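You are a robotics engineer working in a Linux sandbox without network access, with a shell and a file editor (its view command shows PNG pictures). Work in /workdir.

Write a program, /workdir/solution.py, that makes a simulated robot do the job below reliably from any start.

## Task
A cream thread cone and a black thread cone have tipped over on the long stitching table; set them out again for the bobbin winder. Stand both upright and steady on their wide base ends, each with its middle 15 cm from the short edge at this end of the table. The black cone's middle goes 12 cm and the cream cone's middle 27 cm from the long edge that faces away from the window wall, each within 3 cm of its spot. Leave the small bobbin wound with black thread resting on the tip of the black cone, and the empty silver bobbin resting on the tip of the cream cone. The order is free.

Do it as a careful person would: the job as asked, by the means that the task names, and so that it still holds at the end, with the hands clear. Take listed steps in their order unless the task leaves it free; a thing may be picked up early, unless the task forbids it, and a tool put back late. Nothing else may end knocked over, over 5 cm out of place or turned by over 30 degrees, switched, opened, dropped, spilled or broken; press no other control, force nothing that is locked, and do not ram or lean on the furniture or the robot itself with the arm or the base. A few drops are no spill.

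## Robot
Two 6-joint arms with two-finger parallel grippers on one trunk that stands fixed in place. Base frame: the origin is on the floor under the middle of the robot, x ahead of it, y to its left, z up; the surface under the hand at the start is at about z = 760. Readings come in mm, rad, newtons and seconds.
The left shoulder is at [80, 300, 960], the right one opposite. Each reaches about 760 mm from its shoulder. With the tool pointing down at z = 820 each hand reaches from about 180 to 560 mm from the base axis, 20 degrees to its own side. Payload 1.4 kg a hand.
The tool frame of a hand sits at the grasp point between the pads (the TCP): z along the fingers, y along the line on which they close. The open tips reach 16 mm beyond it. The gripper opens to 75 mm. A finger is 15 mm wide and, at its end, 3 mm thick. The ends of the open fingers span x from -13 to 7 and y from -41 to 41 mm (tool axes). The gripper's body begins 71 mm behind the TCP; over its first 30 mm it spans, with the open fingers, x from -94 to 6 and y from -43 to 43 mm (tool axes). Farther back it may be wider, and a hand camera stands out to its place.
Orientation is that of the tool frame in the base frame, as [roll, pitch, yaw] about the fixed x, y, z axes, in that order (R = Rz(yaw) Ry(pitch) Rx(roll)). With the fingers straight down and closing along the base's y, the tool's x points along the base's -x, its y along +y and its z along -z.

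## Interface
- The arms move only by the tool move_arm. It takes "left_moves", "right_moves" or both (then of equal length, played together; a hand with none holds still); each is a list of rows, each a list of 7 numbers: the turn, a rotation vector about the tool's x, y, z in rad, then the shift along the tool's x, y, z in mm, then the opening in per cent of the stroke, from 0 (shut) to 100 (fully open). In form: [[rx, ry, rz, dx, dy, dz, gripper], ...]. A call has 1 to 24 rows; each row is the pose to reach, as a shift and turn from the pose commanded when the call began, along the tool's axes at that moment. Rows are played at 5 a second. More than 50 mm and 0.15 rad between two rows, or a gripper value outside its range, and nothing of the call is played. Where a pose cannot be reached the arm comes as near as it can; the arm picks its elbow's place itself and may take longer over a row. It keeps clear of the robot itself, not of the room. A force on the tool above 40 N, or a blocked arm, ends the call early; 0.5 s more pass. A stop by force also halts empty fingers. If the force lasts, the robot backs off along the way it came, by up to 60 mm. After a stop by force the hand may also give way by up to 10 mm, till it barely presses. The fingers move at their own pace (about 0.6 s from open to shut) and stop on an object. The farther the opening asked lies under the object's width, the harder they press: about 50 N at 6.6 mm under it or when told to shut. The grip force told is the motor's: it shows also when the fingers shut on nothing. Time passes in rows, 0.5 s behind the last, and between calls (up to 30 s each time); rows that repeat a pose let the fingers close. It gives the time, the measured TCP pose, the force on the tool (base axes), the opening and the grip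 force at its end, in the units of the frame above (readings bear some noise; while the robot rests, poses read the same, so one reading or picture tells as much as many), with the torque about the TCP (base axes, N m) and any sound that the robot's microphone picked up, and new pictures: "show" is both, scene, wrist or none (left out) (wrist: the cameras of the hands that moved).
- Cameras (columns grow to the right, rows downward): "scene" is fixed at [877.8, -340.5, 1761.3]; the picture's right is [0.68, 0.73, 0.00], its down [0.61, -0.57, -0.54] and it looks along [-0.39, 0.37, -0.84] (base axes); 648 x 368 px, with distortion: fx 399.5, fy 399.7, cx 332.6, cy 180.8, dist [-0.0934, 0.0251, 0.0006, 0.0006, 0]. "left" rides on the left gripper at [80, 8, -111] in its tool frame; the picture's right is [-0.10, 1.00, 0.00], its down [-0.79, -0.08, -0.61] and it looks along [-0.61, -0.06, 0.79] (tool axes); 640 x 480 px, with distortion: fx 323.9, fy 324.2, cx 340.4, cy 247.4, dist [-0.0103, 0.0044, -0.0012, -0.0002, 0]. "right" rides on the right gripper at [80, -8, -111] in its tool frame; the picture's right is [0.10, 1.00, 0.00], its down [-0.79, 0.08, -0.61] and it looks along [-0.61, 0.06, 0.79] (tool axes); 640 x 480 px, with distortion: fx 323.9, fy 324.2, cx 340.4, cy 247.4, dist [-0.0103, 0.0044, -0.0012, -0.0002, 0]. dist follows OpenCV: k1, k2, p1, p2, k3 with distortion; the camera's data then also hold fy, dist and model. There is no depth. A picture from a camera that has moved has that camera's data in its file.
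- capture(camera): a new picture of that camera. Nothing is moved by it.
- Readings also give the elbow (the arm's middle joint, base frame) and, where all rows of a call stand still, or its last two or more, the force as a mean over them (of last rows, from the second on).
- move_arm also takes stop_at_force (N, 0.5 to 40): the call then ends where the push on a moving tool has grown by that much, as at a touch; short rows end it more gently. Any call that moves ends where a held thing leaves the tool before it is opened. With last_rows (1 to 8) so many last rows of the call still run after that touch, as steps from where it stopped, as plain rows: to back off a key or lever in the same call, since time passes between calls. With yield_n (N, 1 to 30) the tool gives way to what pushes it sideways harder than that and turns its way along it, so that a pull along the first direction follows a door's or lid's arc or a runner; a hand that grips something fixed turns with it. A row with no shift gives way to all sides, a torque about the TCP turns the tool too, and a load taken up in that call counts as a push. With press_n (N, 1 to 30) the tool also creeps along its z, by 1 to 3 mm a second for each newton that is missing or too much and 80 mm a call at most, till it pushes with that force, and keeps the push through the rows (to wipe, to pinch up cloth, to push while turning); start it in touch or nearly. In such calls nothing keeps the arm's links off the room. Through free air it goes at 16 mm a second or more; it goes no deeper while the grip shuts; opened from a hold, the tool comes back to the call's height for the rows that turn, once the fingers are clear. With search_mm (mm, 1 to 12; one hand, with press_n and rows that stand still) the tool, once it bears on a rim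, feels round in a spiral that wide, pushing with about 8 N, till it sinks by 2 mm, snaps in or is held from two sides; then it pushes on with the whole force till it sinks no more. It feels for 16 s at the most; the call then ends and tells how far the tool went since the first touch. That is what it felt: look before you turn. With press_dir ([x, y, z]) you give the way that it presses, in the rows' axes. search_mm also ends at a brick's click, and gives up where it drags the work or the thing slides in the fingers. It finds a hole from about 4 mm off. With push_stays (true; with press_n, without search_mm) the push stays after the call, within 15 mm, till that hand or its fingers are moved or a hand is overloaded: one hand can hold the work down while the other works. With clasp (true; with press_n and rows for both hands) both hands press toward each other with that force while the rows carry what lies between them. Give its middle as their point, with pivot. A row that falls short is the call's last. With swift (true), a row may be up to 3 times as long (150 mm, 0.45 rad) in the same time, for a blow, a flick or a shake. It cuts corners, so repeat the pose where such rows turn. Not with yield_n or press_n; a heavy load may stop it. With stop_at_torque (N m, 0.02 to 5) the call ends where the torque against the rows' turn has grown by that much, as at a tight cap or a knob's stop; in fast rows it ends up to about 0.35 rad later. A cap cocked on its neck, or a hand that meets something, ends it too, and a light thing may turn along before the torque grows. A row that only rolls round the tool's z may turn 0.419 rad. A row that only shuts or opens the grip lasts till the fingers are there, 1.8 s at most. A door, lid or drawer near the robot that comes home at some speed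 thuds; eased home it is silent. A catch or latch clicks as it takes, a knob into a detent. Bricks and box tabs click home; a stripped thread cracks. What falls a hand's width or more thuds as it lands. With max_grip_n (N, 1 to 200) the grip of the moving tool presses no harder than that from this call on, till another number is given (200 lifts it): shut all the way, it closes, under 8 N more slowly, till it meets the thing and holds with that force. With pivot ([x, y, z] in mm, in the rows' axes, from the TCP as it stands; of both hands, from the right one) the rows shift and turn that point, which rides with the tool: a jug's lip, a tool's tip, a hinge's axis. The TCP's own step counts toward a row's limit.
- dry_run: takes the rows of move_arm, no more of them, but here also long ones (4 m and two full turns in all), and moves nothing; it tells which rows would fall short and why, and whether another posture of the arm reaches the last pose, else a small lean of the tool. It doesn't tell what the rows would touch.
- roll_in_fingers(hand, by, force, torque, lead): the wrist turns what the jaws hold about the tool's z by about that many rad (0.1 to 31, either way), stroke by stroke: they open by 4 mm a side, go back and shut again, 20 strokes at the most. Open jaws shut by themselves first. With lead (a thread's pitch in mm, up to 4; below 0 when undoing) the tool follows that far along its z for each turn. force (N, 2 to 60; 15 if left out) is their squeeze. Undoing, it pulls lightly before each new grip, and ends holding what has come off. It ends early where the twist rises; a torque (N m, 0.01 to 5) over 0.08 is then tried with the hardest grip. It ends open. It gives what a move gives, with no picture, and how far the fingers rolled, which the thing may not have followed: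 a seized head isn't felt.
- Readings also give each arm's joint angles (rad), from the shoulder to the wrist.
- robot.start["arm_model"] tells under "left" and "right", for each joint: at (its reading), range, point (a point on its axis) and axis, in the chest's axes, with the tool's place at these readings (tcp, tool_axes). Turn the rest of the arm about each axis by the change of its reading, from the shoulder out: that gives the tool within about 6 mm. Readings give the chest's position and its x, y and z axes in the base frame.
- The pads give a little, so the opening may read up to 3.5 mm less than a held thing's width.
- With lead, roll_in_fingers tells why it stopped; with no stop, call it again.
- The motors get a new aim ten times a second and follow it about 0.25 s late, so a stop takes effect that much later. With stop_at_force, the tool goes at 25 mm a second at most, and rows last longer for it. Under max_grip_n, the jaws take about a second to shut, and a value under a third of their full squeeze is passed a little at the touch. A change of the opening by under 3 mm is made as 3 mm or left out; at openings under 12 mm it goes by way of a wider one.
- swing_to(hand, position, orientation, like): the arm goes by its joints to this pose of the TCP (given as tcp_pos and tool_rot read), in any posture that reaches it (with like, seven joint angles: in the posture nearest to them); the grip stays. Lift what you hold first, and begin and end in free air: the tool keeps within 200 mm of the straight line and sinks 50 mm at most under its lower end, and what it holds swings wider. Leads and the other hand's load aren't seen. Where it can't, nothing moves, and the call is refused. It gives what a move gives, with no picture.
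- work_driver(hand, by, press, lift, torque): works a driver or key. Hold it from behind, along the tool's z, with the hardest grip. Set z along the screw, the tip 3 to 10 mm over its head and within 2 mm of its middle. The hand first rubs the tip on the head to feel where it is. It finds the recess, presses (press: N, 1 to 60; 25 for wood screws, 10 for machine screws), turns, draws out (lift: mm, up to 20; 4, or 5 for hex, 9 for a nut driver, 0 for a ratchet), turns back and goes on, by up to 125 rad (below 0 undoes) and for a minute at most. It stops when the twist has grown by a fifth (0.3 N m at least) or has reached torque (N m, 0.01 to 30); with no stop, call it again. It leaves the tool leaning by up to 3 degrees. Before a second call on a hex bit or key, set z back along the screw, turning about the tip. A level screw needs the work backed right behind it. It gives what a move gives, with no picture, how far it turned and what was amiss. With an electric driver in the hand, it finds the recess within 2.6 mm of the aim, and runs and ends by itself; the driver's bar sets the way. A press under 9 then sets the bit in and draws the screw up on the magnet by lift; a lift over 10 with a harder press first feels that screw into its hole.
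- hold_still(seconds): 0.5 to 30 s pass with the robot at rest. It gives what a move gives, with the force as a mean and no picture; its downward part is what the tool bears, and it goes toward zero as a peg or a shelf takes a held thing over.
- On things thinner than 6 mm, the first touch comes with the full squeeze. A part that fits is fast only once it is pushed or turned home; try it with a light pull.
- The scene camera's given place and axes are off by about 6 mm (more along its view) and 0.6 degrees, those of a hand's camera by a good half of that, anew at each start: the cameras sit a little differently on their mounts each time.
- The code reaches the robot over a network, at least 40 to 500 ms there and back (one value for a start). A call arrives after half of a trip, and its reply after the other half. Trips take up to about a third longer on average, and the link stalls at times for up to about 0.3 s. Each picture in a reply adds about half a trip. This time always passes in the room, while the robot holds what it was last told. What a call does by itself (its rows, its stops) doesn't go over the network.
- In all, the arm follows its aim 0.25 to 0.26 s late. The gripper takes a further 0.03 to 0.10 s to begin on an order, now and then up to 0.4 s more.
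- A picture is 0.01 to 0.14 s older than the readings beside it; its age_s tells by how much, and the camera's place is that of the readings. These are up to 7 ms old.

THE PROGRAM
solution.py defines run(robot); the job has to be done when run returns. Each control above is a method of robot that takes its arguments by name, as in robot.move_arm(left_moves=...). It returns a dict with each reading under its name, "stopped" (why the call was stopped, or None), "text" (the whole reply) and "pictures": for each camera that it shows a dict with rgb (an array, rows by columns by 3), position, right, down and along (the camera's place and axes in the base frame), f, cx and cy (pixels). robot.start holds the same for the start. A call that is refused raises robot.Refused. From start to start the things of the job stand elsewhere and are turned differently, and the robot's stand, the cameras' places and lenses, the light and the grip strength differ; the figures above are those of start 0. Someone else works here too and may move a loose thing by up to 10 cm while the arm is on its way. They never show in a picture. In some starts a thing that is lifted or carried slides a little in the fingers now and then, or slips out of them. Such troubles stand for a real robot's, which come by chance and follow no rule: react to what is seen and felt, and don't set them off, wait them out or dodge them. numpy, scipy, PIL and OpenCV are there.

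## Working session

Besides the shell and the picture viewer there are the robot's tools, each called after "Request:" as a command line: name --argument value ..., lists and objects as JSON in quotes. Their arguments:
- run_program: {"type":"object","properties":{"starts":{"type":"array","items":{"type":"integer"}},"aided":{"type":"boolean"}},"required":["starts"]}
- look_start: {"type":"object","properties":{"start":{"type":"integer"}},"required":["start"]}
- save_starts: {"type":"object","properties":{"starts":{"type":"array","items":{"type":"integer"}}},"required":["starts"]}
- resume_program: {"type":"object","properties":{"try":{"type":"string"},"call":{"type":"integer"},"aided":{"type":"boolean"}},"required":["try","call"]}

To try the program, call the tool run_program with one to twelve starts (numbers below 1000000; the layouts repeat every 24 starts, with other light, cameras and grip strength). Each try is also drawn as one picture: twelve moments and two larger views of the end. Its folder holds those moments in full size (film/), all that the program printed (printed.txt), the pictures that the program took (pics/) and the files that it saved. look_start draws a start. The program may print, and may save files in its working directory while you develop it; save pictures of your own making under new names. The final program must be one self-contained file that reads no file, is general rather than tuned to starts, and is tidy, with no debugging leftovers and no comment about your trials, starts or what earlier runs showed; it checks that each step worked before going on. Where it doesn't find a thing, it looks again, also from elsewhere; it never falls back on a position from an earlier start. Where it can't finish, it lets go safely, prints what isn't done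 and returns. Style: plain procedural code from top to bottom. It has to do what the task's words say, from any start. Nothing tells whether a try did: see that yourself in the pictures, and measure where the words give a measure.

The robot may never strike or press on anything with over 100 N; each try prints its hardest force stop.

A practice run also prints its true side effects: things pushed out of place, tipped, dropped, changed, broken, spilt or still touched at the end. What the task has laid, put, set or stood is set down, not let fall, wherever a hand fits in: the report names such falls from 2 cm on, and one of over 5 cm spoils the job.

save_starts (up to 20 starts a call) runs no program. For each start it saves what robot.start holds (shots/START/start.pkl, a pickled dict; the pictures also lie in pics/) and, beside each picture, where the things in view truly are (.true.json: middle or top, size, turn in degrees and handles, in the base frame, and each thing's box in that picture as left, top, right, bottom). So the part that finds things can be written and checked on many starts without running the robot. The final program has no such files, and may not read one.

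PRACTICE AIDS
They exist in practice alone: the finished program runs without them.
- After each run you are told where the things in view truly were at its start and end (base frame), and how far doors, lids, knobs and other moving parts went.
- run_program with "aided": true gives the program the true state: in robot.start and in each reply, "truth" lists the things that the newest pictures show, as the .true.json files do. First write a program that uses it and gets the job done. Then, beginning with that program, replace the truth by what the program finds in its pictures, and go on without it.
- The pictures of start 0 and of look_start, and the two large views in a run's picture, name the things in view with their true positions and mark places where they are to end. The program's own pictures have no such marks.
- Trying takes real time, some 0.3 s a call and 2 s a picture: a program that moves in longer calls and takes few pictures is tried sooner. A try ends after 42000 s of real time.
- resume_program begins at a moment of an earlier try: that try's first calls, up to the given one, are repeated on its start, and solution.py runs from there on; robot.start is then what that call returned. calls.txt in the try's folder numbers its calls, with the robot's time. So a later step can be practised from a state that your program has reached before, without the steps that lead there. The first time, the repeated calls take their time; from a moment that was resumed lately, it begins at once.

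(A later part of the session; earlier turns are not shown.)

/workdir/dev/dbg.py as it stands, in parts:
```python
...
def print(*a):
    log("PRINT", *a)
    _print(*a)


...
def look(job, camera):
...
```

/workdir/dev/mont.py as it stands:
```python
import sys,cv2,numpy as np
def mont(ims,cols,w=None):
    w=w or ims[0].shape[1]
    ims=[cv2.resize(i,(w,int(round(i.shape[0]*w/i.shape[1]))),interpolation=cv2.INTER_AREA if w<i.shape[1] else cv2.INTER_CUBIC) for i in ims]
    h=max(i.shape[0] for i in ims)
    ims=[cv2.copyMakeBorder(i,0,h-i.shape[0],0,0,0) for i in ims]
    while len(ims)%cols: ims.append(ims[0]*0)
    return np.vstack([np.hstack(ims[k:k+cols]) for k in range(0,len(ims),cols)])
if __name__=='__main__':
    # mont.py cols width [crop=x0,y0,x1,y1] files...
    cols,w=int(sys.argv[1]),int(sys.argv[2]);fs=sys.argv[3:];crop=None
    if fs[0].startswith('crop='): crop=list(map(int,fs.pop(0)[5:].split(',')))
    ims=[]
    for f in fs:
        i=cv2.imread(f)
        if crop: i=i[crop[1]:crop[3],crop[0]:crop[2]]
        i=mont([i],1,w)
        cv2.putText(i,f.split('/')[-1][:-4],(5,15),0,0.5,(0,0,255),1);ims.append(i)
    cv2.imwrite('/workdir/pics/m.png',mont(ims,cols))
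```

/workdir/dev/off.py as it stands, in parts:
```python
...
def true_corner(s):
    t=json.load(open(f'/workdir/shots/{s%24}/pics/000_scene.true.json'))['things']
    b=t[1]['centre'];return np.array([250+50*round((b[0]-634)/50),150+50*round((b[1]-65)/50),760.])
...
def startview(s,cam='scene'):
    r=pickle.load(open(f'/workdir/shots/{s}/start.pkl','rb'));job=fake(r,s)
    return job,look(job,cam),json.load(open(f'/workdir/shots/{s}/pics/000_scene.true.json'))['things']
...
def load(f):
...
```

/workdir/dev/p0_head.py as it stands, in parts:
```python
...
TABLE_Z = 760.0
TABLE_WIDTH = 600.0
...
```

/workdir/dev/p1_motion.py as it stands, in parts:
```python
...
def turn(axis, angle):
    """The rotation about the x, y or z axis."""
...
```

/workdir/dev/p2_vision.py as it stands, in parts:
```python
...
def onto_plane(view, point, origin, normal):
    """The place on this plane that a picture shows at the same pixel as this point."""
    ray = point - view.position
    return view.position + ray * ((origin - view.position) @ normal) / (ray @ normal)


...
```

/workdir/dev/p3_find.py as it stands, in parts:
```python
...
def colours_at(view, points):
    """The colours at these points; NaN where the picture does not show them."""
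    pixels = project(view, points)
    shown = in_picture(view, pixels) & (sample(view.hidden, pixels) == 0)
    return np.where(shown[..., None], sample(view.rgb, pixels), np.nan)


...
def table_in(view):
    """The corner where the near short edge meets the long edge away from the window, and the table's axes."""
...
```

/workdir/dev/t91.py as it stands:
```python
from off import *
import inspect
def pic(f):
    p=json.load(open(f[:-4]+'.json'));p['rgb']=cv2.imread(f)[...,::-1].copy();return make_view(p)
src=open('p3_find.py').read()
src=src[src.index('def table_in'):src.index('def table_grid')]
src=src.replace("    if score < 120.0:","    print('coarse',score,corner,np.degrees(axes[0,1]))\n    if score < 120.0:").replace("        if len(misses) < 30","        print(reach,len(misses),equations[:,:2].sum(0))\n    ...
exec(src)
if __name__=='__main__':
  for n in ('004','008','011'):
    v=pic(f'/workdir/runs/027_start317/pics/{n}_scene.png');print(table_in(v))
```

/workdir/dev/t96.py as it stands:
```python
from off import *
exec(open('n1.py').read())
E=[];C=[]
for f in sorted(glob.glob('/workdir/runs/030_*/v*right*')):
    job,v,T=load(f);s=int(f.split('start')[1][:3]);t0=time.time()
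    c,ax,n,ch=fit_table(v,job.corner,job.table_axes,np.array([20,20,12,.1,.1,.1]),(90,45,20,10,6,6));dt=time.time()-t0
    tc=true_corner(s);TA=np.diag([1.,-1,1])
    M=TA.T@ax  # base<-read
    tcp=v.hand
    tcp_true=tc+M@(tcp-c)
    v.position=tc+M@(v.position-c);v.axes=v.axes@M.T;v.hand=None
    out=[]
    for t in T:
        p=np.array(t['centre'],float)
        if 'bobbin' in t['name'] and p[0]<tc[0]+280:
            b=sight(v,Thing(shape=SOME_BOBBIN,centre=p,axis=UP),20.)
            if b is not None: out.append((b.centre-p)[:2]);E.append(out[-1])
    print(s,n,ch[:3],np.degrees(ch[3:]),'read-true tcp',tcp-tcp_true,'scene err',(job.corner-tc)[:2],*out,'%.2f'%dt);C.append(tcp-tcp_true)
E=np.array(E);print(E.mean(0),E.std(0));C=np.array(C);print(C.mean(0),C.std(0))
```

View /workdir/pics/m.png

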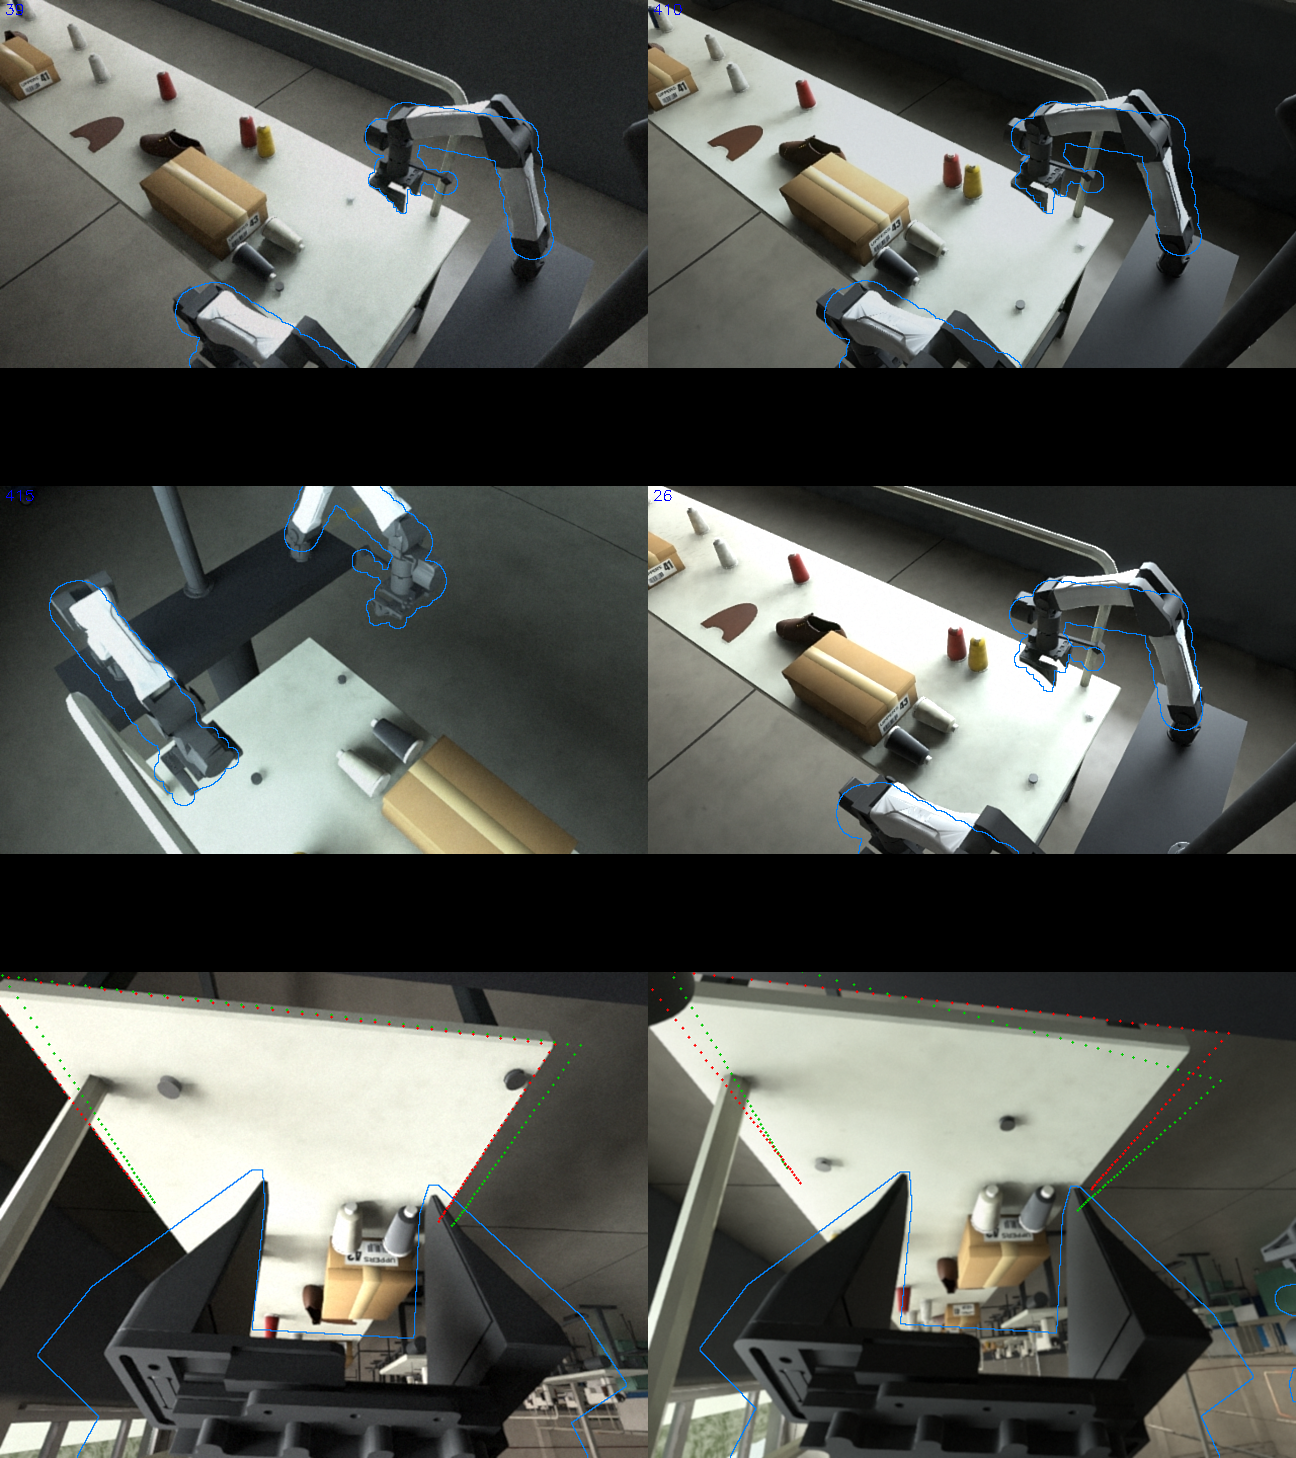

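```bash
cd /workdir/dev; export OMP_NUM_THREADS=1 OPENBLAS_NUM_THREADS=1
cat > n1.py <<'EOF'
BEVEL = 5.0
SCENE_LOOSENESS = np.array([50.0, 50.0, 0.01, 1e-5, 1e-5, 0.1])
HAND_LOOSENESS = np.array([25.0, 25.0, 12.0, 0.1, 0.1, 0.1])
KNEE,WIDE=0.62,0.25

def step_up(view, points, inward, span):
    """From -1 to 1: how clearly a picture changes from dark to the table's white, going inward over these points."""
    white = np.percentile(view.rgb[::4, ::4].mean(2), 95)
    inner, outer = (np.tanh((colours_at(view, points + sign * span * inward).mean(-1) / white - KNEE) / WIDE)
                    for sign in (1, -1))
    return np.nan_to_num(inner - outer) / 2


def fit_table(view, corner, axes, sides, loose, reach):
    short, long = np.arange(15.0, TABLE_WIDTH - 10.0, 6.0), np.arange(15.0, 380.0, 5.0)
    rim = np.array([(0.0, run, -BEVEL) for run in short] + [(run, side, -BEVEL) for side in sides for run in long])
    edge = np.repeat([0, 1, 2][:len(sides) + 1], [len(short)] + [len(long)] * len(sides))
    change, first_corner, first_axes = np.zeros(6), corner, axes
    for reach in np.geomspace(reach, 6.0, 8):
        points, inward = corner + rim @ axes, np.array([axes[0], axes[1], -axes[1]])[edge]
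        offsets = np.linspace(-reach, reach, 61)
        steps = step_up(view, points[:, None] + offsets[:, None] * inward[:, None], inward[:, None], 2.0 + reach / 25)
        misses = offsets[steps.argmax(1)]
        found = (steps.max(1) > 0.12) & (np.abs(misses) < reach)
        rays = points - view.position
        gains = inward - np.outer(np.sum(rays * inward, 1) / (rays @ axes[2]), axes[2])
        slopes = np.hstack([gains, np.cross(rays, gains)])
        step, stiffness = np.zeros(6), np.diag(9.0 / np.square(loose))
        for scale in np.geomspace(reach, 1.0 + reach / 20, 8):
            weights = found / (1 + np.square((slopes @ step - misses) / scale))
            step = np.linalg.solve(slopes.T @ (weights[:, None] * slopes) + stiffness,
                                   slopes.T @ (weights * misses) - stiffness @ change)
        change = change + step
        spin = Rotation.from_rotvec(change[3:]).as_matrix()
        corner, axes = view.position + spin @ (first_corner - view.position) + change[:3], first_axes @ spin.T
    return corner, axes, np.bincount(edge, found & (np.abs(misses) < 2.5)), change
EOF
sed -i 's/np.array(\[20,20,12,.1,.1,.1\]),(90,45,20,10,6,6))/(0.,600.),HAND_LOOSENESS,140.)/' t96.py; python3 t96.py
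```

```text
317 [91. 53. 55.] [ 18.7 -11.3  -2.8] [-2.5  1.8 -3.1] read-true tcp [ 11.7 -17.9  -6.9] scene err [-6.6  1.9] [-0.5  1.3] 0.06
317 [72. 42. 42.] [17.1 -5.5  2.4] [-2.8  2.7 -3.4] read-true tcp [  7.4 -13.3  -2.3] scene err [-6.6  1.9] [0.4 0.8] 0.06
317 [74. 62. 53.] [19.8 -7.4  1.7] [-2.5  1.3 -3.1] read-true tcp [ 14.4 -14.   -2.3] scene err [-6.6  1.9] [-0.6 -0.1] 0.06
321 [96. 58. 64.] [-11.2  15.7  -0.4] [ 5.4 -4.5  1.4] read-true tcp [-9.1 29.3  7.8] scene err [-2.4  3. ] 0.06
321 [96. 47. 65.] [-11.2   7.7  -5.3] [ 4.8 -5.4  1.5] read-true tcp [-6.6 21.   4. ] scene err [-2.4  3. ] 0.06
321 [91. 53. 63.] [-11.8  17.7   4.3] [ 6.1 -3.3  1.3] read-true tcp [-12.7  31.2  11.9] scene err [-2.4  3. ] 0.06
400 [96. 68. 65.] [-7.8 19.3  2.1] [ 2.8 -1.9  2.6] read-true tcp [-4.6 13.4  5.5] scene err [  2.  -15.9] 0.06
400 [96. 54. 65.] [-8.  12.3 -1.1] [ 3.2 -2.5  2.5] read-true tcp [-3.3  6.8  3. ] scene err [  2.  -15.9] 0.06
400 [68. 62. 60.] [-6.  20.9  3.2] [ 2.1 -1.6  2.3] read-true tcp [-4.9 13.4  6.8] scene err [  2.  -15.9] 0.06
401 [91. 62. 65.] [-1.4 13.3  3.2] [ 3.6 -0.6 -2.7] read-true tcp [-5.6 10.6  4. ] scene err [-9.9 -1.1] [-1.5 -0.2] [0.1 0.4] 0.06
401 [90. 49. 67.] [-0.2  7.5  0.5] [ 3.3 -1.1 -2.9] read-true tcp [-3.8  6.7  2.4] scene err [-9.9 -1.1] [-1.2  0.9] [0.4 1.3] 0.06
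401 [76. 58. 56.] [-5.  14.6  5.3] [ 4.   0.1 -2.6] read-true tcp [-8.3 10.5  5.8] scene err [-9.9 -1.1] [-2.5 -0.6] [-0.4 -0.3] 0.06
403 [96. 70. 64.] [-3.6 17.6  6.7] [4.6 0.  1. ] read-true tcp [-8.2 14.2  5.3] scene err [ -3.7 -12.8] 0.06
403 [96. 54. 67.] [-2.1 12.4  2.9] [ 4.9 -0.6  0.6] read-true tcp [-5.6  9.6  2.9] scene err [ -3.7 -12.8] 0.06
403 [ 4. 24.  9.] [ 24.3  53.8 -26.6] [ 5.2 -8.  -9.5] read-true tcp [ 21.2  29.2 -15. ] scene err [ -3.7 -12.8] 0.06
404 [96. 58. 64.] [20.9 -8.6  0.1] [-1.9  1.9  0.5] read-true tcp [11.5 -8.2 -3.5] scene err [-6.2  1.8] [-1.5  1.4] [-0.4  0.9] 0.06
404 [87. 47. 49.] [14.1 -8.3  3.1] [-1.6  2.3  0.2] read-true tcp [ 3.2 -8.8 -1.2] scene err [-6.2  1.8] [-1.6  0.8] [0.1 1.1] 0.06
404 [82.  0.  2.] [ 0.4  1.  -0.1] [-0.8 -0.4  1.6] read-true tcp [-7.   5.8  0.4] scene err [-6.2  1.8] [ -5.1 -25. ] 0.06
405 [96. 62. 64.] [ 2.  -8.4 -1.4] [-1.3 -2.6  2.7] read-true tcp [ 6.3 -0.8  3.6] scene err [2.6 3.5] [-1.6  1.7] [-0.1  0.8] 0.06
405 [89. 51. 53.] [ 0.1 -6.4 -1.8] [-1.6 -2.1  2.7] read-true tcp [ 4.7 -0.8  1.7] scene err [2.6 3.5] [-1.3  1.4] [0.1 0.8] 0.06
405 [96. 58. 63.] [ 5.1 -6.4 -0.1] [-0.9 -2.8  2.4] read-true tcp [7.9 1.8 5.3] scene err [2.6 3.5] [-2.3  0.7] [-0.3 -0.5] 0.06
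408 [94. 69. 62.] [13.7 -9.6 -4.2] [-6.3  0.8  4.6] read-true tcp [ 15.2 -15.1  -7.4] scene err [ 3.8 -6. ] [-3.4  1.6] [-0.4  0.7] 0.05
408 [75. 56. 53.] [ 8.1 -7.3  0.2] [-5.3  1.9  4.8] read-true tcp [  7.5 -14.2  -4.1] scene err [ 3.8 -6. ] [0.2 0.7] 0.06
408 [94. 73.  2.] [ 49.1 -17.5 -23.7] [-4.4  1.8  6. ] read-true tcp [ 47.3 -18.  -29.5] scene err [ 3.8 -6. ] [16.5 -9.8] 0.06
410 [96. 57. 65.] [-12.5   4.6  -0.4] [ 4.5 -2.7 -1.5] read-true tcp [-7.8 19.9  5.7] scene err [-0.6 12.9] [-1.4  0.9] [-0.1  0.3] 0.06
410 [95. 47. 63.] [-11.3   3.1  -4.9] [ 3.4 -3.4 -1.7] read-true tcp [-4.9 18.2  1.9] scene err [-0.6 12.9] [-0.3  0.5] [ 0.7 -0.3] 0.06
410 [95. 73.  3.] [ 57.8  48.6 -67.3] [9.2 1.1 1.3] read-true tcp [ 60.2  59.8 -71.9] scene err [-0.6 12.9] 0.06
412 [90. 62. 65.] [9.2 8.5 2.6] [ 2.8 -2.5  1.3] read-true tcp [-5.2 16.2  6.9] scene err [-13.9   0.5] 0.06
412 [87. 50. 66.] [ 9.4  6.3 -0.7] [ 2.2 -2.9  1.4] read-true tcp [-3.2 12.8  3.9] scene err [-13.9   0.5] 0.06
412 [84. 58. 52.] [ 9.2 10.9  4.9] [ 3.3 -1.8  1.1] read-true tcp [-7.6 18.8  9.2] scene err [-13.9   0.5] 0.06
[-0.3 -0.6] [3.5 5.1]
[ 3.7  7.9 -1.5] [16.  17.2 15.2]
```

```bash
cd /workdir/dev; export OMP_NUM_THREADS=1 OPENBLAS_NUM_THREADS=1
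cat > t99.py <<'EOF'
from off import *
src=open('n1.py').read();exec(src)
V=[load(f)+(f,) for f in sorted(glob.glob('/workdir/runs/030_*/v*right*'))]
def rel(v,c,ax): return ax@(v.position-c)
ref=[]
for k,(job,v,T,f) in enumerate(V):
    c,ax,n,ch=fit_table(v,job.corner,job.table_axes,(0.,600.),HAND_LOOSENESS,140.)
    ref.append((c,ax) if n.min()>30 else None)
def trial(label,s,reach=140.,loose=HAND_LOOSENESS):
    g=dict(globals());exec(s,g);rng=np.random.default_rng(1);res=np.zeros((3,3),int)
    for k,(job,v,T,f) in enumerate(V):
        for j in range(8):
            if ref[k] is None:
                c0,a0=job.corner+rng.normal(size=3)*[5,5,0],job.table_axes
            else:
                S=Rotation.from_rotvec(rng.normal(size=3)*np.radians(4)).as_matrix()
                c0=v.position+S@(ref[k][0]-v.position)+rng.normal(size=3)*[15,15,5];a0=ref[k][1]@S.T
            c,ax,n,ch=g['fit_table'](v,c0,a0,(0.,600.),loose,reach)
            ok=n.min()>=30
            if ok and ref[k] is not None:
                p=ref[k][0]+np.array([150,200,60])@ref[k][1];p=onto_plane(v,p,c+60*ax[2],ax[2])
                bad=np.linalg.norm(ax@(p-c)-[150,200,60])>5
            else: bad=False
            res[k%3,2 if bad else 0 if ok else 1]+=1
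    print(label,res.tolist(),flush=True)
trial('base',src)
s2=src.replace("1.0 + reach / 20, 8)","reach / 5, 5)")
trial('floor/5',s2)
trial('floor/5 r200',s2,200.)
s3=s2.replace("6.0, 8):","6.0, 12):");trial('12 rounds',s3)
s4=s3.replace("380.0, 5.0","320.0, 4.0");trial('12 rounds, 320',s4)
EOF
python3 t99.py
```

```text
base [[69, 11, 0], [70, 10, 0], [41, 39, 0]]
floor/5 [[64, 16, 0], [58, 22, 0], [38, 42, 0]]
floor/5 r200 [[55, 25, 0], [62, 18, 0], [38, 42, 0]]
12 rounds [[67, 12, 1], [66, 14, 0], [47, 33, 0]]
12 rounds, 320 [[68, 12, 0], [70, 10, 0], [59, 21, 0]]
```

```bash
cd /workdir/dev; export OMP_NUM_THREADS=1 OPENBLAS_NUM_THREADS=1
cat > n1.py <<'EOF'
BEVEL = 5.0
SCENE_LOOSENESS = np.array([50.0, 50.0, 0.01, 1e-5, 1e-5, 0.1])
HAND_LOOSENESS = np.array([25.0, 25.0, 12.0, 0.1, 0.1, 0.1])
KNEE,WIDE=0.62,0.25

def lightness(view, points):
    """From -1 where a picture is dark to 1 where it is as light as the table; NaN where it does not show the points."""
    white = np.percentile(view.rgb[::4, ::4].mean(2), 95)
    return np.tanh((colours_at(view, points).mean(-1) / white - KNEE) / WIDE)


def step_up(view, points, inward):
    return np.nan_to_num(lightness(view, points + inward) - lightness(view, points - inward)) / 2


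def fit_table(view, corner, axes, sides, loose, reach):
    short, long = np.arange(15.0, TABLE_WIDTH - 10.0, 6.0), np.arange(15.0, 320.0, 4.0)
    rim = np.array([(0.0, run, -BEVEL) for run in short] + [(run, side, -BEVEL) for side in sides for run in long])
    edge = np.repeat([0, 1, 2][:len(sides) + 1], [len(short)] + [len(long)] * len(sides))
    change, first_corner, first_axes = np.zeros(6), corner, axes
    for reach in np.geomspace(reach, 6.0, 10):
        points, inward = corner + rim @ axes, np.array([axes[0], axes[1], -axes[1]])[edge]
        offsets = np.linspace(-reach, reach, 61)
        light = np.nan_to_num(lightness(view, points[:, None] + offsets[:, None] * inward[:, None]))
        misses = offsets[np.cumsum(light, axis=1).argmin(1)]
        found = step_up(view, points + misses[:, None] * inward, (3.0 + reach / 20) * inward) > 0.15
        rays = points + misses[:, None] * inward - view.position
        gains = inward - np.outer(np.sum(rays * inward, 1) / (rays @ axes[2]), axes[2])
        slopes = np.hstack([gains, np.cross(rays, gains)])
        step, stiffness = np.zeros(6), np.diag(9.0 / np.square(loose))
        for scale in np.geomspace(reach, 1.0 + reach / 20, 8):
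            weights = found / (1 + np.square((slopes @ step - misses) / scale))
            step = np.linalg.solve(slopes.T @ (weights[:, None] * slopes) + stiffness,
                                   slopes.T @ (weights * misses) - stiffness @ change)
        change = change + step
        spin = Rotation.from_rotvec(change[3:]).as_matrix()
        corner, axes = view.position + spin @ (first_corner - view.position) + change[:3], first_axes @ spin.T
    return corner, axes, np.bincount(edge, found & (np.abs(misses) < 2.5)), change
EOF
python3 - <<'EOF'
s=open('t99.py').read();s=s[:s.index("s2=src")]
s+='''print([k for k,r in enumerate(ref) if r is None])
trial('r200',src,200.)
trial('floor/5',src.replace("1.0 + reach / 20, 8)","reach / 5, 5)"))
trial('knee .5',src.replace("0.62,0.25","0.55,0.25"))
'''
open('t99.py','w').write(s)
EOF
python3 t99.py; python3 t96.py | cut -c1-150
```

```text
base [[76, 4, 0], [75, 5, 0], [67, 13, 0]]
[8]
r200 [[76, 4, 0], [76, 4, 0], [66, 14, 0]]
floor/5 [[72, 8, 0], [57, 23, 0], [57, 23, 0]]
knee .5 [[77, 3, 0], [73, 2, 5], [68, 12, 0]]
317 [86. 65. 54.] [ 18.3 -11.5  -2.6] [-2.5  1.8 -3.2] read-true tcp [ 11.3 -18.2  -6.7] scene err [-6.6  1.9] [-0.2  1.4] 0.05
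317 [68. 52. 37.] [16.9 -6.7  2.9] [-2.6  2.7 -3.4] read-true tcp [  7.2 -14.4  -1.8] scene err [-6.6  1.9] [0.1 1.3] 0.05
317 [72. 65. 49.] [19.5 -9.3  1.5] [-2.3  1.3 -3. ] read-true tcp [ 14.2 -15.7  -2.4] scene err [-6.6  1.9] [-0.9  0.5] 0.05
321 [96. 72. 66.] [-10.8  14.7   0.1] [ 5.5 -4.4  1.4] read-true tcp [-8.7 28.4  8.2] scene err [-2.4  3. ] 0.05
321 [96. 58. 68.] [-10.3  10.5  -4.7] [ 4.6 -5.2  1.3] read-true tcp [-5.8 23.2  4.1] scene err [-2.4  3. ] 0.05
321 [89. 66. 61.] [-12.1  17.7   4.5] [ 6.1 -3.3  1.2] read-true tcp [-12.9  31.   12.2] scene err [-2.4  3. ] 0.06
400 [96. 77. 66.] [-7.7 18.   2.4] [ 2.9 -1.9  2.6] read-true tcp [-4.5 12.4  5.8] scene err [  2.  -15.9] 0.05
400 [96. 67. 68.] [-7.2 14.5 -0.5] [ 3.  -2.4  2.5] read-true tcp [-2.5  8.5  3.3] scene err [  2.  -15.9] 0.05
400 [68.  0.  2.] [ 5.9 14.3 -0. ] [ 5.7 -0.5  4.9] read-true tcp [ 5.3 15.6  1.3] scene err [  2.  -15.9] 0.06
401 [88. 75. 67.] [-1.3 11.8  3.3] [ 3.7 -0.6 -2.7] read-true tcp [-5.4  9.3  4.2] scene err [-9.9 -1.1] [-1.8  0.6] [-0.8  0.5] 0.06
401 [86. 60. 67.] [0.5 7.3 1.1] [ 3.4 -1.1 -3. ] read-true tcp [-3.2  6.5  2.9] scene err [-9.9 -1.1] [-1.5  1.2] [-0.5  1.1] 0.06
401 [74. 72. 55.] [-5.  14.1  4.9] [ 4.1  0.1 -2.6] read-true tcp [-8.2 10.   5.5] scene err [-9.9 -1.1] [-2.6 -0.2] [-1.2 -0.4] 0.05
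403 [96. 77. 66.] [-4.1 15.3  6.7] [4.9 0.  1.1] read-true tcp [-8.7 12.2  5.4] scene err [ -3.7 -12.8] 0.06
403 [96. 67. 68.] [-1.9 11.3  3.6] [ 5.  -0.6  0.6] read-true tcp [-5.6  8.7  3.5] scene err [ -3.7 -12.8] 0.05
403 [67. 77. 58.] [-4.8 17.8  7.4] [4.3 0.5 1.2] read-true tcp [-10.6  13.5   6.3] scene err [ -3.7 -12.8] 0.05
404 [95. 69. 64.] [ 20.2 -10.2   0.4] [-1.8  1.9  0.5] read-true tcp [10.7 -9.6 -3.2] scene err [-6.2  1.8] [-0.8  1.9] [-0.2  1. ] 0.06
404 [87. 56. 46.] [ 13.3 -11.    3.8] [-1.3  2.3  0.2] read-true tcp [  2.4 -11.1  -0.4] scene err [-6.2  1.8] [-0.8  1.8] [0.1 1.3] 0.06
404 [80. 68. 53.] [ 14.6 -11.8   2.4] [-2.3  1.4  0.4] read-true tcp [  5.8 -11.3  -2.2] scene err [-6.2  1.8] [-1.  1.] [-0.3 -0. ] 0.05
405 [96. 77. 67.] [ 1.9 -9.4 -0.9] [-1.2 -2.6  2.7] read-true tcp [ 6.1 -1.7  3.9] scene err [2.6 3.5] [-1.2  2. ] [-0.2  1. ] 0.05
405 [88. 62. 50.] [-0.2 -9.8 -0.9] [-1.3 -2.2  2.7] read-true tcp [ 4.3 -3.6  2.7] scene err [2.6 3.5] [-0.9  2.4] [-0.3  1.8] 0.05
405 [96. 72. 63.] [ 4.9 -7.2  0. ] [-0.8 -2.8  2.4] read-true tcp [7.7 1.1 5.5] scene err [2.6 3.5] [-1.9  1. ] [-0.4 -0.3] 0.05
408 [90. 77. 61.] [ 14.5 -14.5  -2.9] [-5.8  0.8  4.6] read-true tcp [ 15.5 -19.6  -6.4] scene err [ 3.8 -6. ] [-2.5  3.3] [-2.3  2.8] 0.05
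408 [87. 67. 49.] [ 10.  -21.2   4.8] [-3.9  1.9  4.8] read-true tcp [  8.1 -26.3  -0.1] scene err [ 3.8 -6. ] [-3.3  6.4] 0.05
408 [82. 77. 54.] [ 14.9 -13.1  -1.4] [-6.7 -0.5  4.1] read-true tcp [ 16.1 -17.7  -5.1] scene err [ 3.8 -6. ] [-3.6  3.2] [-2.3  1.5] 0.05
410 [95. 71. 68.] [-12.8   4.4  -0.2] [ 4.5 -2.7 -1.5] read-true tcp [-8.  19.8  5.9] scene err [-0.6 12.9] [-1.1  1.1] [-0.   0.3] 0.05
410 [94. 58. 63.] [-11.    1.5  -4.2] [ 3.6 -3.4 -1.7] read-true tcp [-4.6 16.9  2.6] scene err [-0.6 12.9] [-0.2  1.1] [0.3 0.2] 0.05
410 [77. 68. 58.] [-15.3   7.3   3.3] [ 5.1 -1.8 -1.6] read-true tcp [-11.4  21.6   9.1] scene err [-0.6 12.9] [-1.7  0.6] [-0.2 -0.3] 0.05
412 [87. 76. 67.] [10.2  5.3  3.5] [ 3.  -2.4  1.4] read-true tcp [-4.2 13.4  7.8] scene err [-13.9   0.5] 0.05
412 [84. 60. 67.] [10.9  2.3  0.7] [ 2.6 -2.9  1.4] read-true tcp [-1.7  9.4  5.3] scene err [-13.9   0.5] 0.05
412 [77. 71. 48.] [9.7 8.4 4.9] [ 3.5 -1.9  1.1] read-true tcp [-7.1 16.4  9.5] scene err [-13.9   0.5] 0.05
[-1.1  1.3] [1.  1.3]
[0.  4.3 2.9] [ 8.5 15.4  4.7]
```

```bash
cd /workdir/dev; export OMP_NUM_THREADS=1 OPENBLAS_NUM_THREADS=1
cat > n1.py <<'EOF'
BEVEL = 5.0
SCENE_LOOSENESS = np.array([50.0, 50.0, 0.01, 1e-5, 1e-5, 0.1])
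HAND_LOOSENESS = np.array([25.0, 25.0, 12.0, 0.1, 0.1, 0.1])
KNEE,WIDE=0.6,0.25

def lightness(view, points):
    """From -1 where a picture is dark to 1 where it is as light as the table; NaN where it does not show the points."""
    return np.tanh((colours_at(view, points).mean(-1) / np.percentile(view.rgb[::4, ::4].mean(2), 95) - KNEE) / WIDE)


def step_up(view, points, inward):
    return np.nan_to_num(lightness(view, points + inward) - lightness(view, points - inward)) / 2


def fit_table(view, corner, axes, sides, loose, reach):
    short, long = np.arange(15.0, TABLE_WIDTH - 10.0, 6.0), np.arange(15.0, 360.0, 4.0)
    rim = np.array([(0.0, run, -BEVEL) for run in short] + [(run, side, -BEVEL) for side in sides for run in long])
    edge = np.repeat([0, 1, 2][:len(sides) + 1], [len(short)] + [len(long)] * len(sides))
    change, first_corner, first_axes = np.zeros(6), corner, axes
    for reach in np.geomspace(reach, 6.0, 10):
        offsets, inward = np.linspace(-reach, reach, 61), np.array([axes[0], axes[1], -axes[1]])[edge]
        lines = (corner + rim @ axes)[:, None] + offsets[:, None] * inward[:, None]
        steps = step_up(view, lines, (2.5 + reach / 20) * inward[:, None])
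        best = np.arange(len(rim)), np.argmax(steps - np.nancumsum(lightness(view, lines), 1) * reach / 1500, axis=1)
        misses, found, rays = offsets[best[1]], steps[best] > 0.15, lines[best] - view.position
        gains = inward - np.outer(np.sum(rays * inward, 1) / (rays @ axes[2]), axes[2])
        slopes = np.hstack([gains, np.cross(rays, gains)])
        step, stiffness = np.zeros(6), np.diag(9.0 / np.square(loose))
        for scale in np.geomspace(reach, 1.0 + reach / 20, 8):
            weights = found / (1 + np.square((slopes @ step - misses) / scale))
            step = np.linalg.solve(slopes.T @ (weights[:, None] * slopes) + stiffness,
                                   slopes.T @ (weights * misses) - stiffness @ change)
        change = change + step
        spin = Rotation.from_rotvec(change[3:]).as_matrix()
        corner, axes = view.position + spin @ (first_corner - view.position) + change[:3], first_axes @ spin.T
    return corner, axes, np.bincount(edge, found & (np.abs(misses) < 2.5)), change


def table_new(view, RW=0.0):
    origin = np.array([0.0, 450.0, TABLE_Z])
    along, across = np.arange(80.0, 800.0, 4.0), np.arange(0.0, 1200.0, 4.0)
    grid = np.stack(np.broadcast_arrays(along[:, None], across, 0.0), -1)
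    width = int(TABLE_WIDTH / 4.0)
    best = (0.0, None, None)
    for angle in np.radians(np.arange(-15.0, 15.1, 1.5)):
        axes = np.diag([1.0, -1.0, 1.0]) @ turn("z", angle)
        points = origin + grid @ axes
        end, side = (step_up(view, points, 8.0 * axes[k]) for k in (0, 1))
        end, side = np.cumsum(end, 1), np.cumsum(side[::-1], 0)[::-1]
        score = (end[:, width:] - end[:, :-width] + side[:, :-width] - RW * side[:, width:])[:len(along) // 2]
        if score.max() > best[0]:
            best = (score.max(), points[np.unravel_index(score.argmax(), score.shape)], axes)
    score, corner, axes = best
    return (score, corner) + fit_table(view, corner, axes, [0.0], SCENE_LOOSENESS, 30.0)[:3]
EOF
python3 - <<'EOF'
s=open('t99.py').read();s=s[:s.index("trial('r200'")]
open('t99.py','w').write(s)
EOF
python3 t99.py; python3 t96.py | cut -c1-150 | grep -E "^(408|404|\[)"
cat > t100.py <<'EOF'
from off import *
from t91 import pic
import multiprocessing as mp,sys
exec(open('p3_find.py').read());exec(open('n1.py').read())
def views():
    out={}
    for d in sorted(glob.glob('/workdir/runs/0*')):
        fs=sorted(glob.glob(d+'/v000_scene_find_table*'))
        if fs and int(d.split('/')[-1][:3])>=16: out[('parked',int(d.split('start')[1].split('_')[0]))]=fs[0]
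    for d in glob.glob('/workdir/shots/*'): out[('start',int(d.split('/')[-1]))]=None
    return sorted(out.items())
def view_of(kind,s,f):
    if f: return load(f)[1]
    job,v,T=startview(s);job.rail=np.zeros((0,4));return look(job,'scene')
def one(a):
    (kind,s),f=a;v=view_of(kind,s,f);c=true_corner(s)
    t=table_in(v);old=None if t is None else np.r_[(t[0]-c)[:2],np.degrees(t[1][0,1])]
    sc,c0,c1,ax,n=table_new(v,float(sys.argv[1]))
    return kind,s,old,sc,(c0-c)[:2],np.r_[(c1-c)[:2],np.degrees(ax[0,1])],n
if __name__=='__main__':
    R=mp.Pool(2).map(one,views());pickle.dump(R,open('/tmp/R.pkl','wb'))
    for r in R:
        if r[2] is None or np.abs(r[2]-r[5]).max()>4.5 or r[6].min()<25: print(*r)
    for kind in ('parked','start'):
        G=[r for r in R if r[0]==kind and r[2] is not None and r[6].min()>=15]
        print(kind,len(G),'old',np.mean([r[2] for r in G],0),np.std([r[2] for r in G],0),'new',np.mean([r[5] for r in G],0),np.std([r[5] for r in G],0),np.min([r[3] for r in G]))
EOF
time python3 t100.py 0
```

```text
base [[77, 3, 0], [72, 6, 2], [73, 7, 0]]
[]
404 [96. 70. 75.] [20.4 -9.6  0.4] [-1.8  1.9  0.5] read-true tcp [11.  -9.2 -3.2] scene err [-6.2  1.8] [-1.   1.8] [-0.3  0.9] 0.12
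404 [87. 58. 57.] [13.5 -9.7  3.6] [-1.4  2.3  0.2] read-true tcp [  2.6 -10.   -0.7] scene err [-6.2  1.8] [-0.7  1.4] [0.4 1.1] 0.12
404 [82. 72. 63.] [ 15.  -11.7   2.6] [-2.3  1.5  0.4] read-true tcp [  6.1 -11.2  -2. ] scene err [-6.2  1.8] [-1.4  0.9] [-0.4 -0.1] 0.11
408 [94. 86. 73.] [ 13.6 -10.7  -4. ] [-6.2  0.8  4.6] read-true tcp [ 15.  -16.1  -7.2] scene err [ 3.8 -6. ] [-3.2  2. ] [-0.7  1.2] 0.12
408 [84. 70. 61.] [ 10.  -13.3   2. ] [-4.7  1.9  4.8] read-true tcp [  8.8 -19.5  -2.6] scene err [ 3.8 -6. ] [-2.4  3.1] 0.11
408 [87. 83. 66.] [14.  -9.7 -1.5] [-7.  -0.4  4.2] read-true tcp [ 15.5 -14.5  -5.1] scene err [ 3.8 -6. ] [-4.4  1.7] [-0.8 -0.3] 0.12
[-1.  1.] [1.3 1. ]
[-0.3  4.2  3. ] [ 8.6 14.2  4.8]
parked 98 [-2.1 -9.6  0.3] 214.06473872653055 [  6. -16.] [ -1.4 -14.5   0.3] [96. 86.]
parked 107 [19.1  7.   0.2] 171.64929678858437 [22. 10.] [16.3  2.2  0.2] [93. 84.]
parked 125 [9.2 7.5 0.8] 122.48724555805512 [10.1 -5.3] [13.3  1.6  0.9] [78. 19.]
parked 126 [-17.8   4.   -0.4] 155.33696551184255 [-22.  -6.] [-17.6  -2.9  -0.3] [71. 75.]
parked 129 [ 3.4 -0.3 -0. ] 185.0568562540855 [10.  0.] [ 3.6 -6.4  0. ] [96. 82.]
parked 134 [-7.4 -1.9  0.1] 212.89706108030418 [-6. -2.] [-6.6 -7.7  0.2] [96. 87.]
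parked 136 [-6.1  4.1 -0.5] 116.48594631619267 [1.  3.3] [-3.3 -1.1 -0.6] [80. 52.]
parked 138 [-20.7   9.5  -0.6] 201.91851010827128 [-18.   4.] [-22.6   2.2  -0.4] [96. 84.]
parked 140 [-0.1 11.2 -0.4] 199.9971726514001 [ 2. 12.] [-0.3  6.4 -0.4] [96. 84.]
parked 154 [ -0.2 -10.2  -0.1] 191.850876489724 [  4. -14.] [  0.5 -15.1  -0.1] [96. 80.]
parked 161 [ 5.6 -5.1 -0.4] 182.87632541266902 [ 6. -8.] [  3.8 -10.5  -0.5] [96. 83.]
parked 162 [ 7.1 17.4 -1. ] 98.6103397628315 [14.6 13. ] [ 8.9 11.4 -0.9] [76. 55.]
parked 170 [ 7.8  2.4 -0.1] 194.08037307740491 [10. -4.] [ 8.6 -3.1 -0.1] [96. 84.]
parked 172 [-14.4 -15.5   0. ] 204.11384984339008 [-10. -24.] [-16.  -20.8   0.1] [96. 87.]
parked 173 [8.2 5.3 0. ] 136.8496611370913 [14.  0.] [12.3  0.1  0.1] [79. 30.]
parked 174 [ 19.9 -10.6   0.6] 214.40019936280873 [ 26. -14.] [ 19.5 -16.6   0.7] [96. 85.]
parked 179 [-4.4 -0.4  0.1] 201.66740133664868 [2. 2.] [-5.7 -6.6  0.2] [93. 86.]
parked 184 [ 3.9  7.8 -0.3] 169.1820617553239 [ 6. -2.] [ 5.9  1.3 -0.1] [82. 68.]
parked 190 [-16.2  -4.7   0.4] 209.45625537365368 [-10. -10.] [-16.  -10.8   0.5] [96. 86.]
parked 192 [ 11.2 -10.4  -0.2] 208.0971936429426 [ 14. -12.] [ 10.4 -16.7  -0.1] [96. 84.]
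parked 194 [ 7.6 -7.5 -1.1] 174.19911133077693 [14.1 -7. ] [  5.8 -12.5  -1.1] [96. 80.]
parked 221 [-4.5  8.9 -0.5] 192.30465919830405 [-6.  0.] [-4.1  3.1 -0.4] [96. 82.]
parked 225 [14.3  6.8 -0.8] 196.74506290389695 [22.3  0.8] [14.9 -0.  -0.6] [96. 82.]
parked 234 [-3.3 -0.6 -0.4] 126.39344471189592 [6.3 1.2] [-0.1 -6.3 -0.3] [75. 31.]
parked 241 [-9.5 -2.6  0.2] 208.3850853308631 [ -2. -10.] [-9.3 -7.6  0.3] [96. 87.]
parked 242 [16.9  1.7  0.4] 187.8614371161642 [26. -4.] [15.4 -4.4  0.4] [96. 81.]
parked 317 None 188.85537064443585 [-2.  0.] [-6.5  0.9  0.1] [90. 81.]
parked 321 [-2.4  3.  -0.4] 70.99910732940532 [-2. -4.] [-1.8 -3.7 -0.2] [47. 37.]
parked 400 [  2.  -15.9  -0.5] 209.10006686402207 [  2. -26.] [ -0.4 -21.6  -0.4] [96. 85.]
parked 403 [ -3.7 -12.8  -0.2] 190.0572382755309 [  2. -22.] [ -1.  -17.9  -0.3] [82. 84.]
parked 410 [-0.6 12.9  0.4] 102.30875243963786 [2. 8.] [3.2 8.1 0.4] [85. 16.]
parked 412 [-13.9   0.5  -0.8] 173.34065478262102 [-5.7  1.5] [-12.9  -4.   -0.9] [95. 81.]
start 2 [ 7.1 13.1  0.5] 181.14707507148424 [14.  8.] [5.5 7.9 0.6] [87. 77.]
start 4 [-24.5   2.7  -0.2] 167.24052964099988 [-13.7   1.7] [-25.5  -2.   -0.3] [90. 82.]
start 8 [-2.9  1.   0.2] 123.07548178852701 [6. 2.] [-2.4 -5.   0.3] [61. 46.]
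start 14 [-10.1  12.9  -0.2] 112.27315658261114 [-6. 10.] [-9.7  6.4  0. ] [68. 24.]
start 16 [ 1.6  4.7 -0.3] 155.49558049576459 [9.  3.1] [-0.3 -0.3 -0.4] [77. 81.]
start 18 [-14.7  13.5  -0.8] 159.3448415726487 [-5.5  9.5] [-14.6   7.1  -0.7] [80. 53.]
start 19 [ 6.2  8.2 -0.4] 189.77537912380683 [10. -2.] [ 6.5  2.7 -0.3] [96. 76.]
start 20 [-14.7 -13.6  -0.3] 195.85725888679025 [-14. -16.] [-15.1 -19.2  -0.2] [92. 82.]
start 25 [ -3.8 -18.1   0.5] 137.48079097737636 [  2. -22.] [ -3.2 -23.6   0.6] [76. 38.]
start 26 [-10.4 -30.2  -0.2] 93.56661806519149 [  0.1 -82.7] [ -6.4 -90.6  -0.3] [86. 11.]
start 27 [-4.2 -0.   0.1] 170.115858981932 [-2. -8.] [-3.4 -4.5  0.1] [96. 79.]
start 28 [19.9  0.9 -0.1] 100.80397250623972 [18. -8.] [20.6 -4.8  0. ] [78. 16.]
start 30 [ 19.  -11.5   0.2] 154.6318546448129 [ 22. -10.] [ 16.7 -16.6   0.2] [70. 81.]
start 33 [-15.3   0.7  -0.7] 98.51009157217506 [ -18. -200.] [ -16.9 -201.4   -0.5] [53. 10.]
start 36 [14.3 -2.8  0. ] 163.4442431099086 [ 18. -12.] [13.3 -8.1 -0. ] [83. 80.]
start 39 None 104.75025401920264 [  2. -56.] [ -1.4 -61.2  -0.1] [85. 12.]
start 400 [  1.4 -16.6  -0.3] 174.51092215819438 [  2. -26.] [ -1.1 -22.3  -0.2] [73. 84.]
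start 402 [4.9 4.7 0.3] 88.70757557846136 [   4.1 -233.5] [   6.7 -229.5    0.5] [54.  6.]
start 403 [ -3.8 -12.9  -0.2] 203.70787881635732 [  2. -22.] [ -1.4 -18.1  -0.2] [96. 82.]
start 406 [-11.4  -6.6  -0.9] 81.12948553006245 [  -9.4 -240.5] [ -15.1 -249.6   -0.7] [60.  5.]
start 410 None 115.97224123554841 [  6. -76.] [  3.6 -82.1   0.4] [81. 13.]
start 415 None 143.62495895859163 [-6. 20.] [-9.4 20.6  0.2] [67. 81.]
start 418 [-1.3 -8.3 -0.6] 131.88060364757382 [ 5.4 -6.1] [ -0.  -14.6  -0.6] [62. 61.]
start 424 [ 9.4 -3.3  0.6] 118.735272038606 [  7.7 -15.4] [10.8 -8.8  0.7] [70. 64.]
start 426 [ -7.1 -17.3  -0.5] 144.16897317892654 [ -6. -28.] [ -7.9 -24.   -0.4] [78. 47.]
start 427 [-4.1 11.3  0. ] 194.847905914838 [2. 2.] [-4.   5.2  0.2] [94. 81.]
start 431 [-2.4  5.3 -0.6] 143.67400953024145 [5.7 8.5] [-3.9  0.6 -0.6] [78. 56.]
start 434 [5.  5.7 0.6] 162.64059254996639 [14.  0.] [ 5.2 -1.1  0.6] [80. 61.]
start 438 [-19.4  12.5  -0.9] 180.70112759782307 [-10.9   7.6] [-21.2   6.5  -0.8] [80. 83.]
parked 95 old [-1.1 -1.  -0. ] [10.1  8.6  0.4] new [-1.4 -3.6 -0. ] [10.2  8.9  0.4] 70.99910732940532
start 73 old [-2.1 -1.9 -0.1] [11.4  9.3  0.4] new [-2.4 -4.7 -0.1] [11.4  9.3  0.4] 100.80397250623972
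real	3m10.589s
user	6m12.561s
sys	0m1.616s
```

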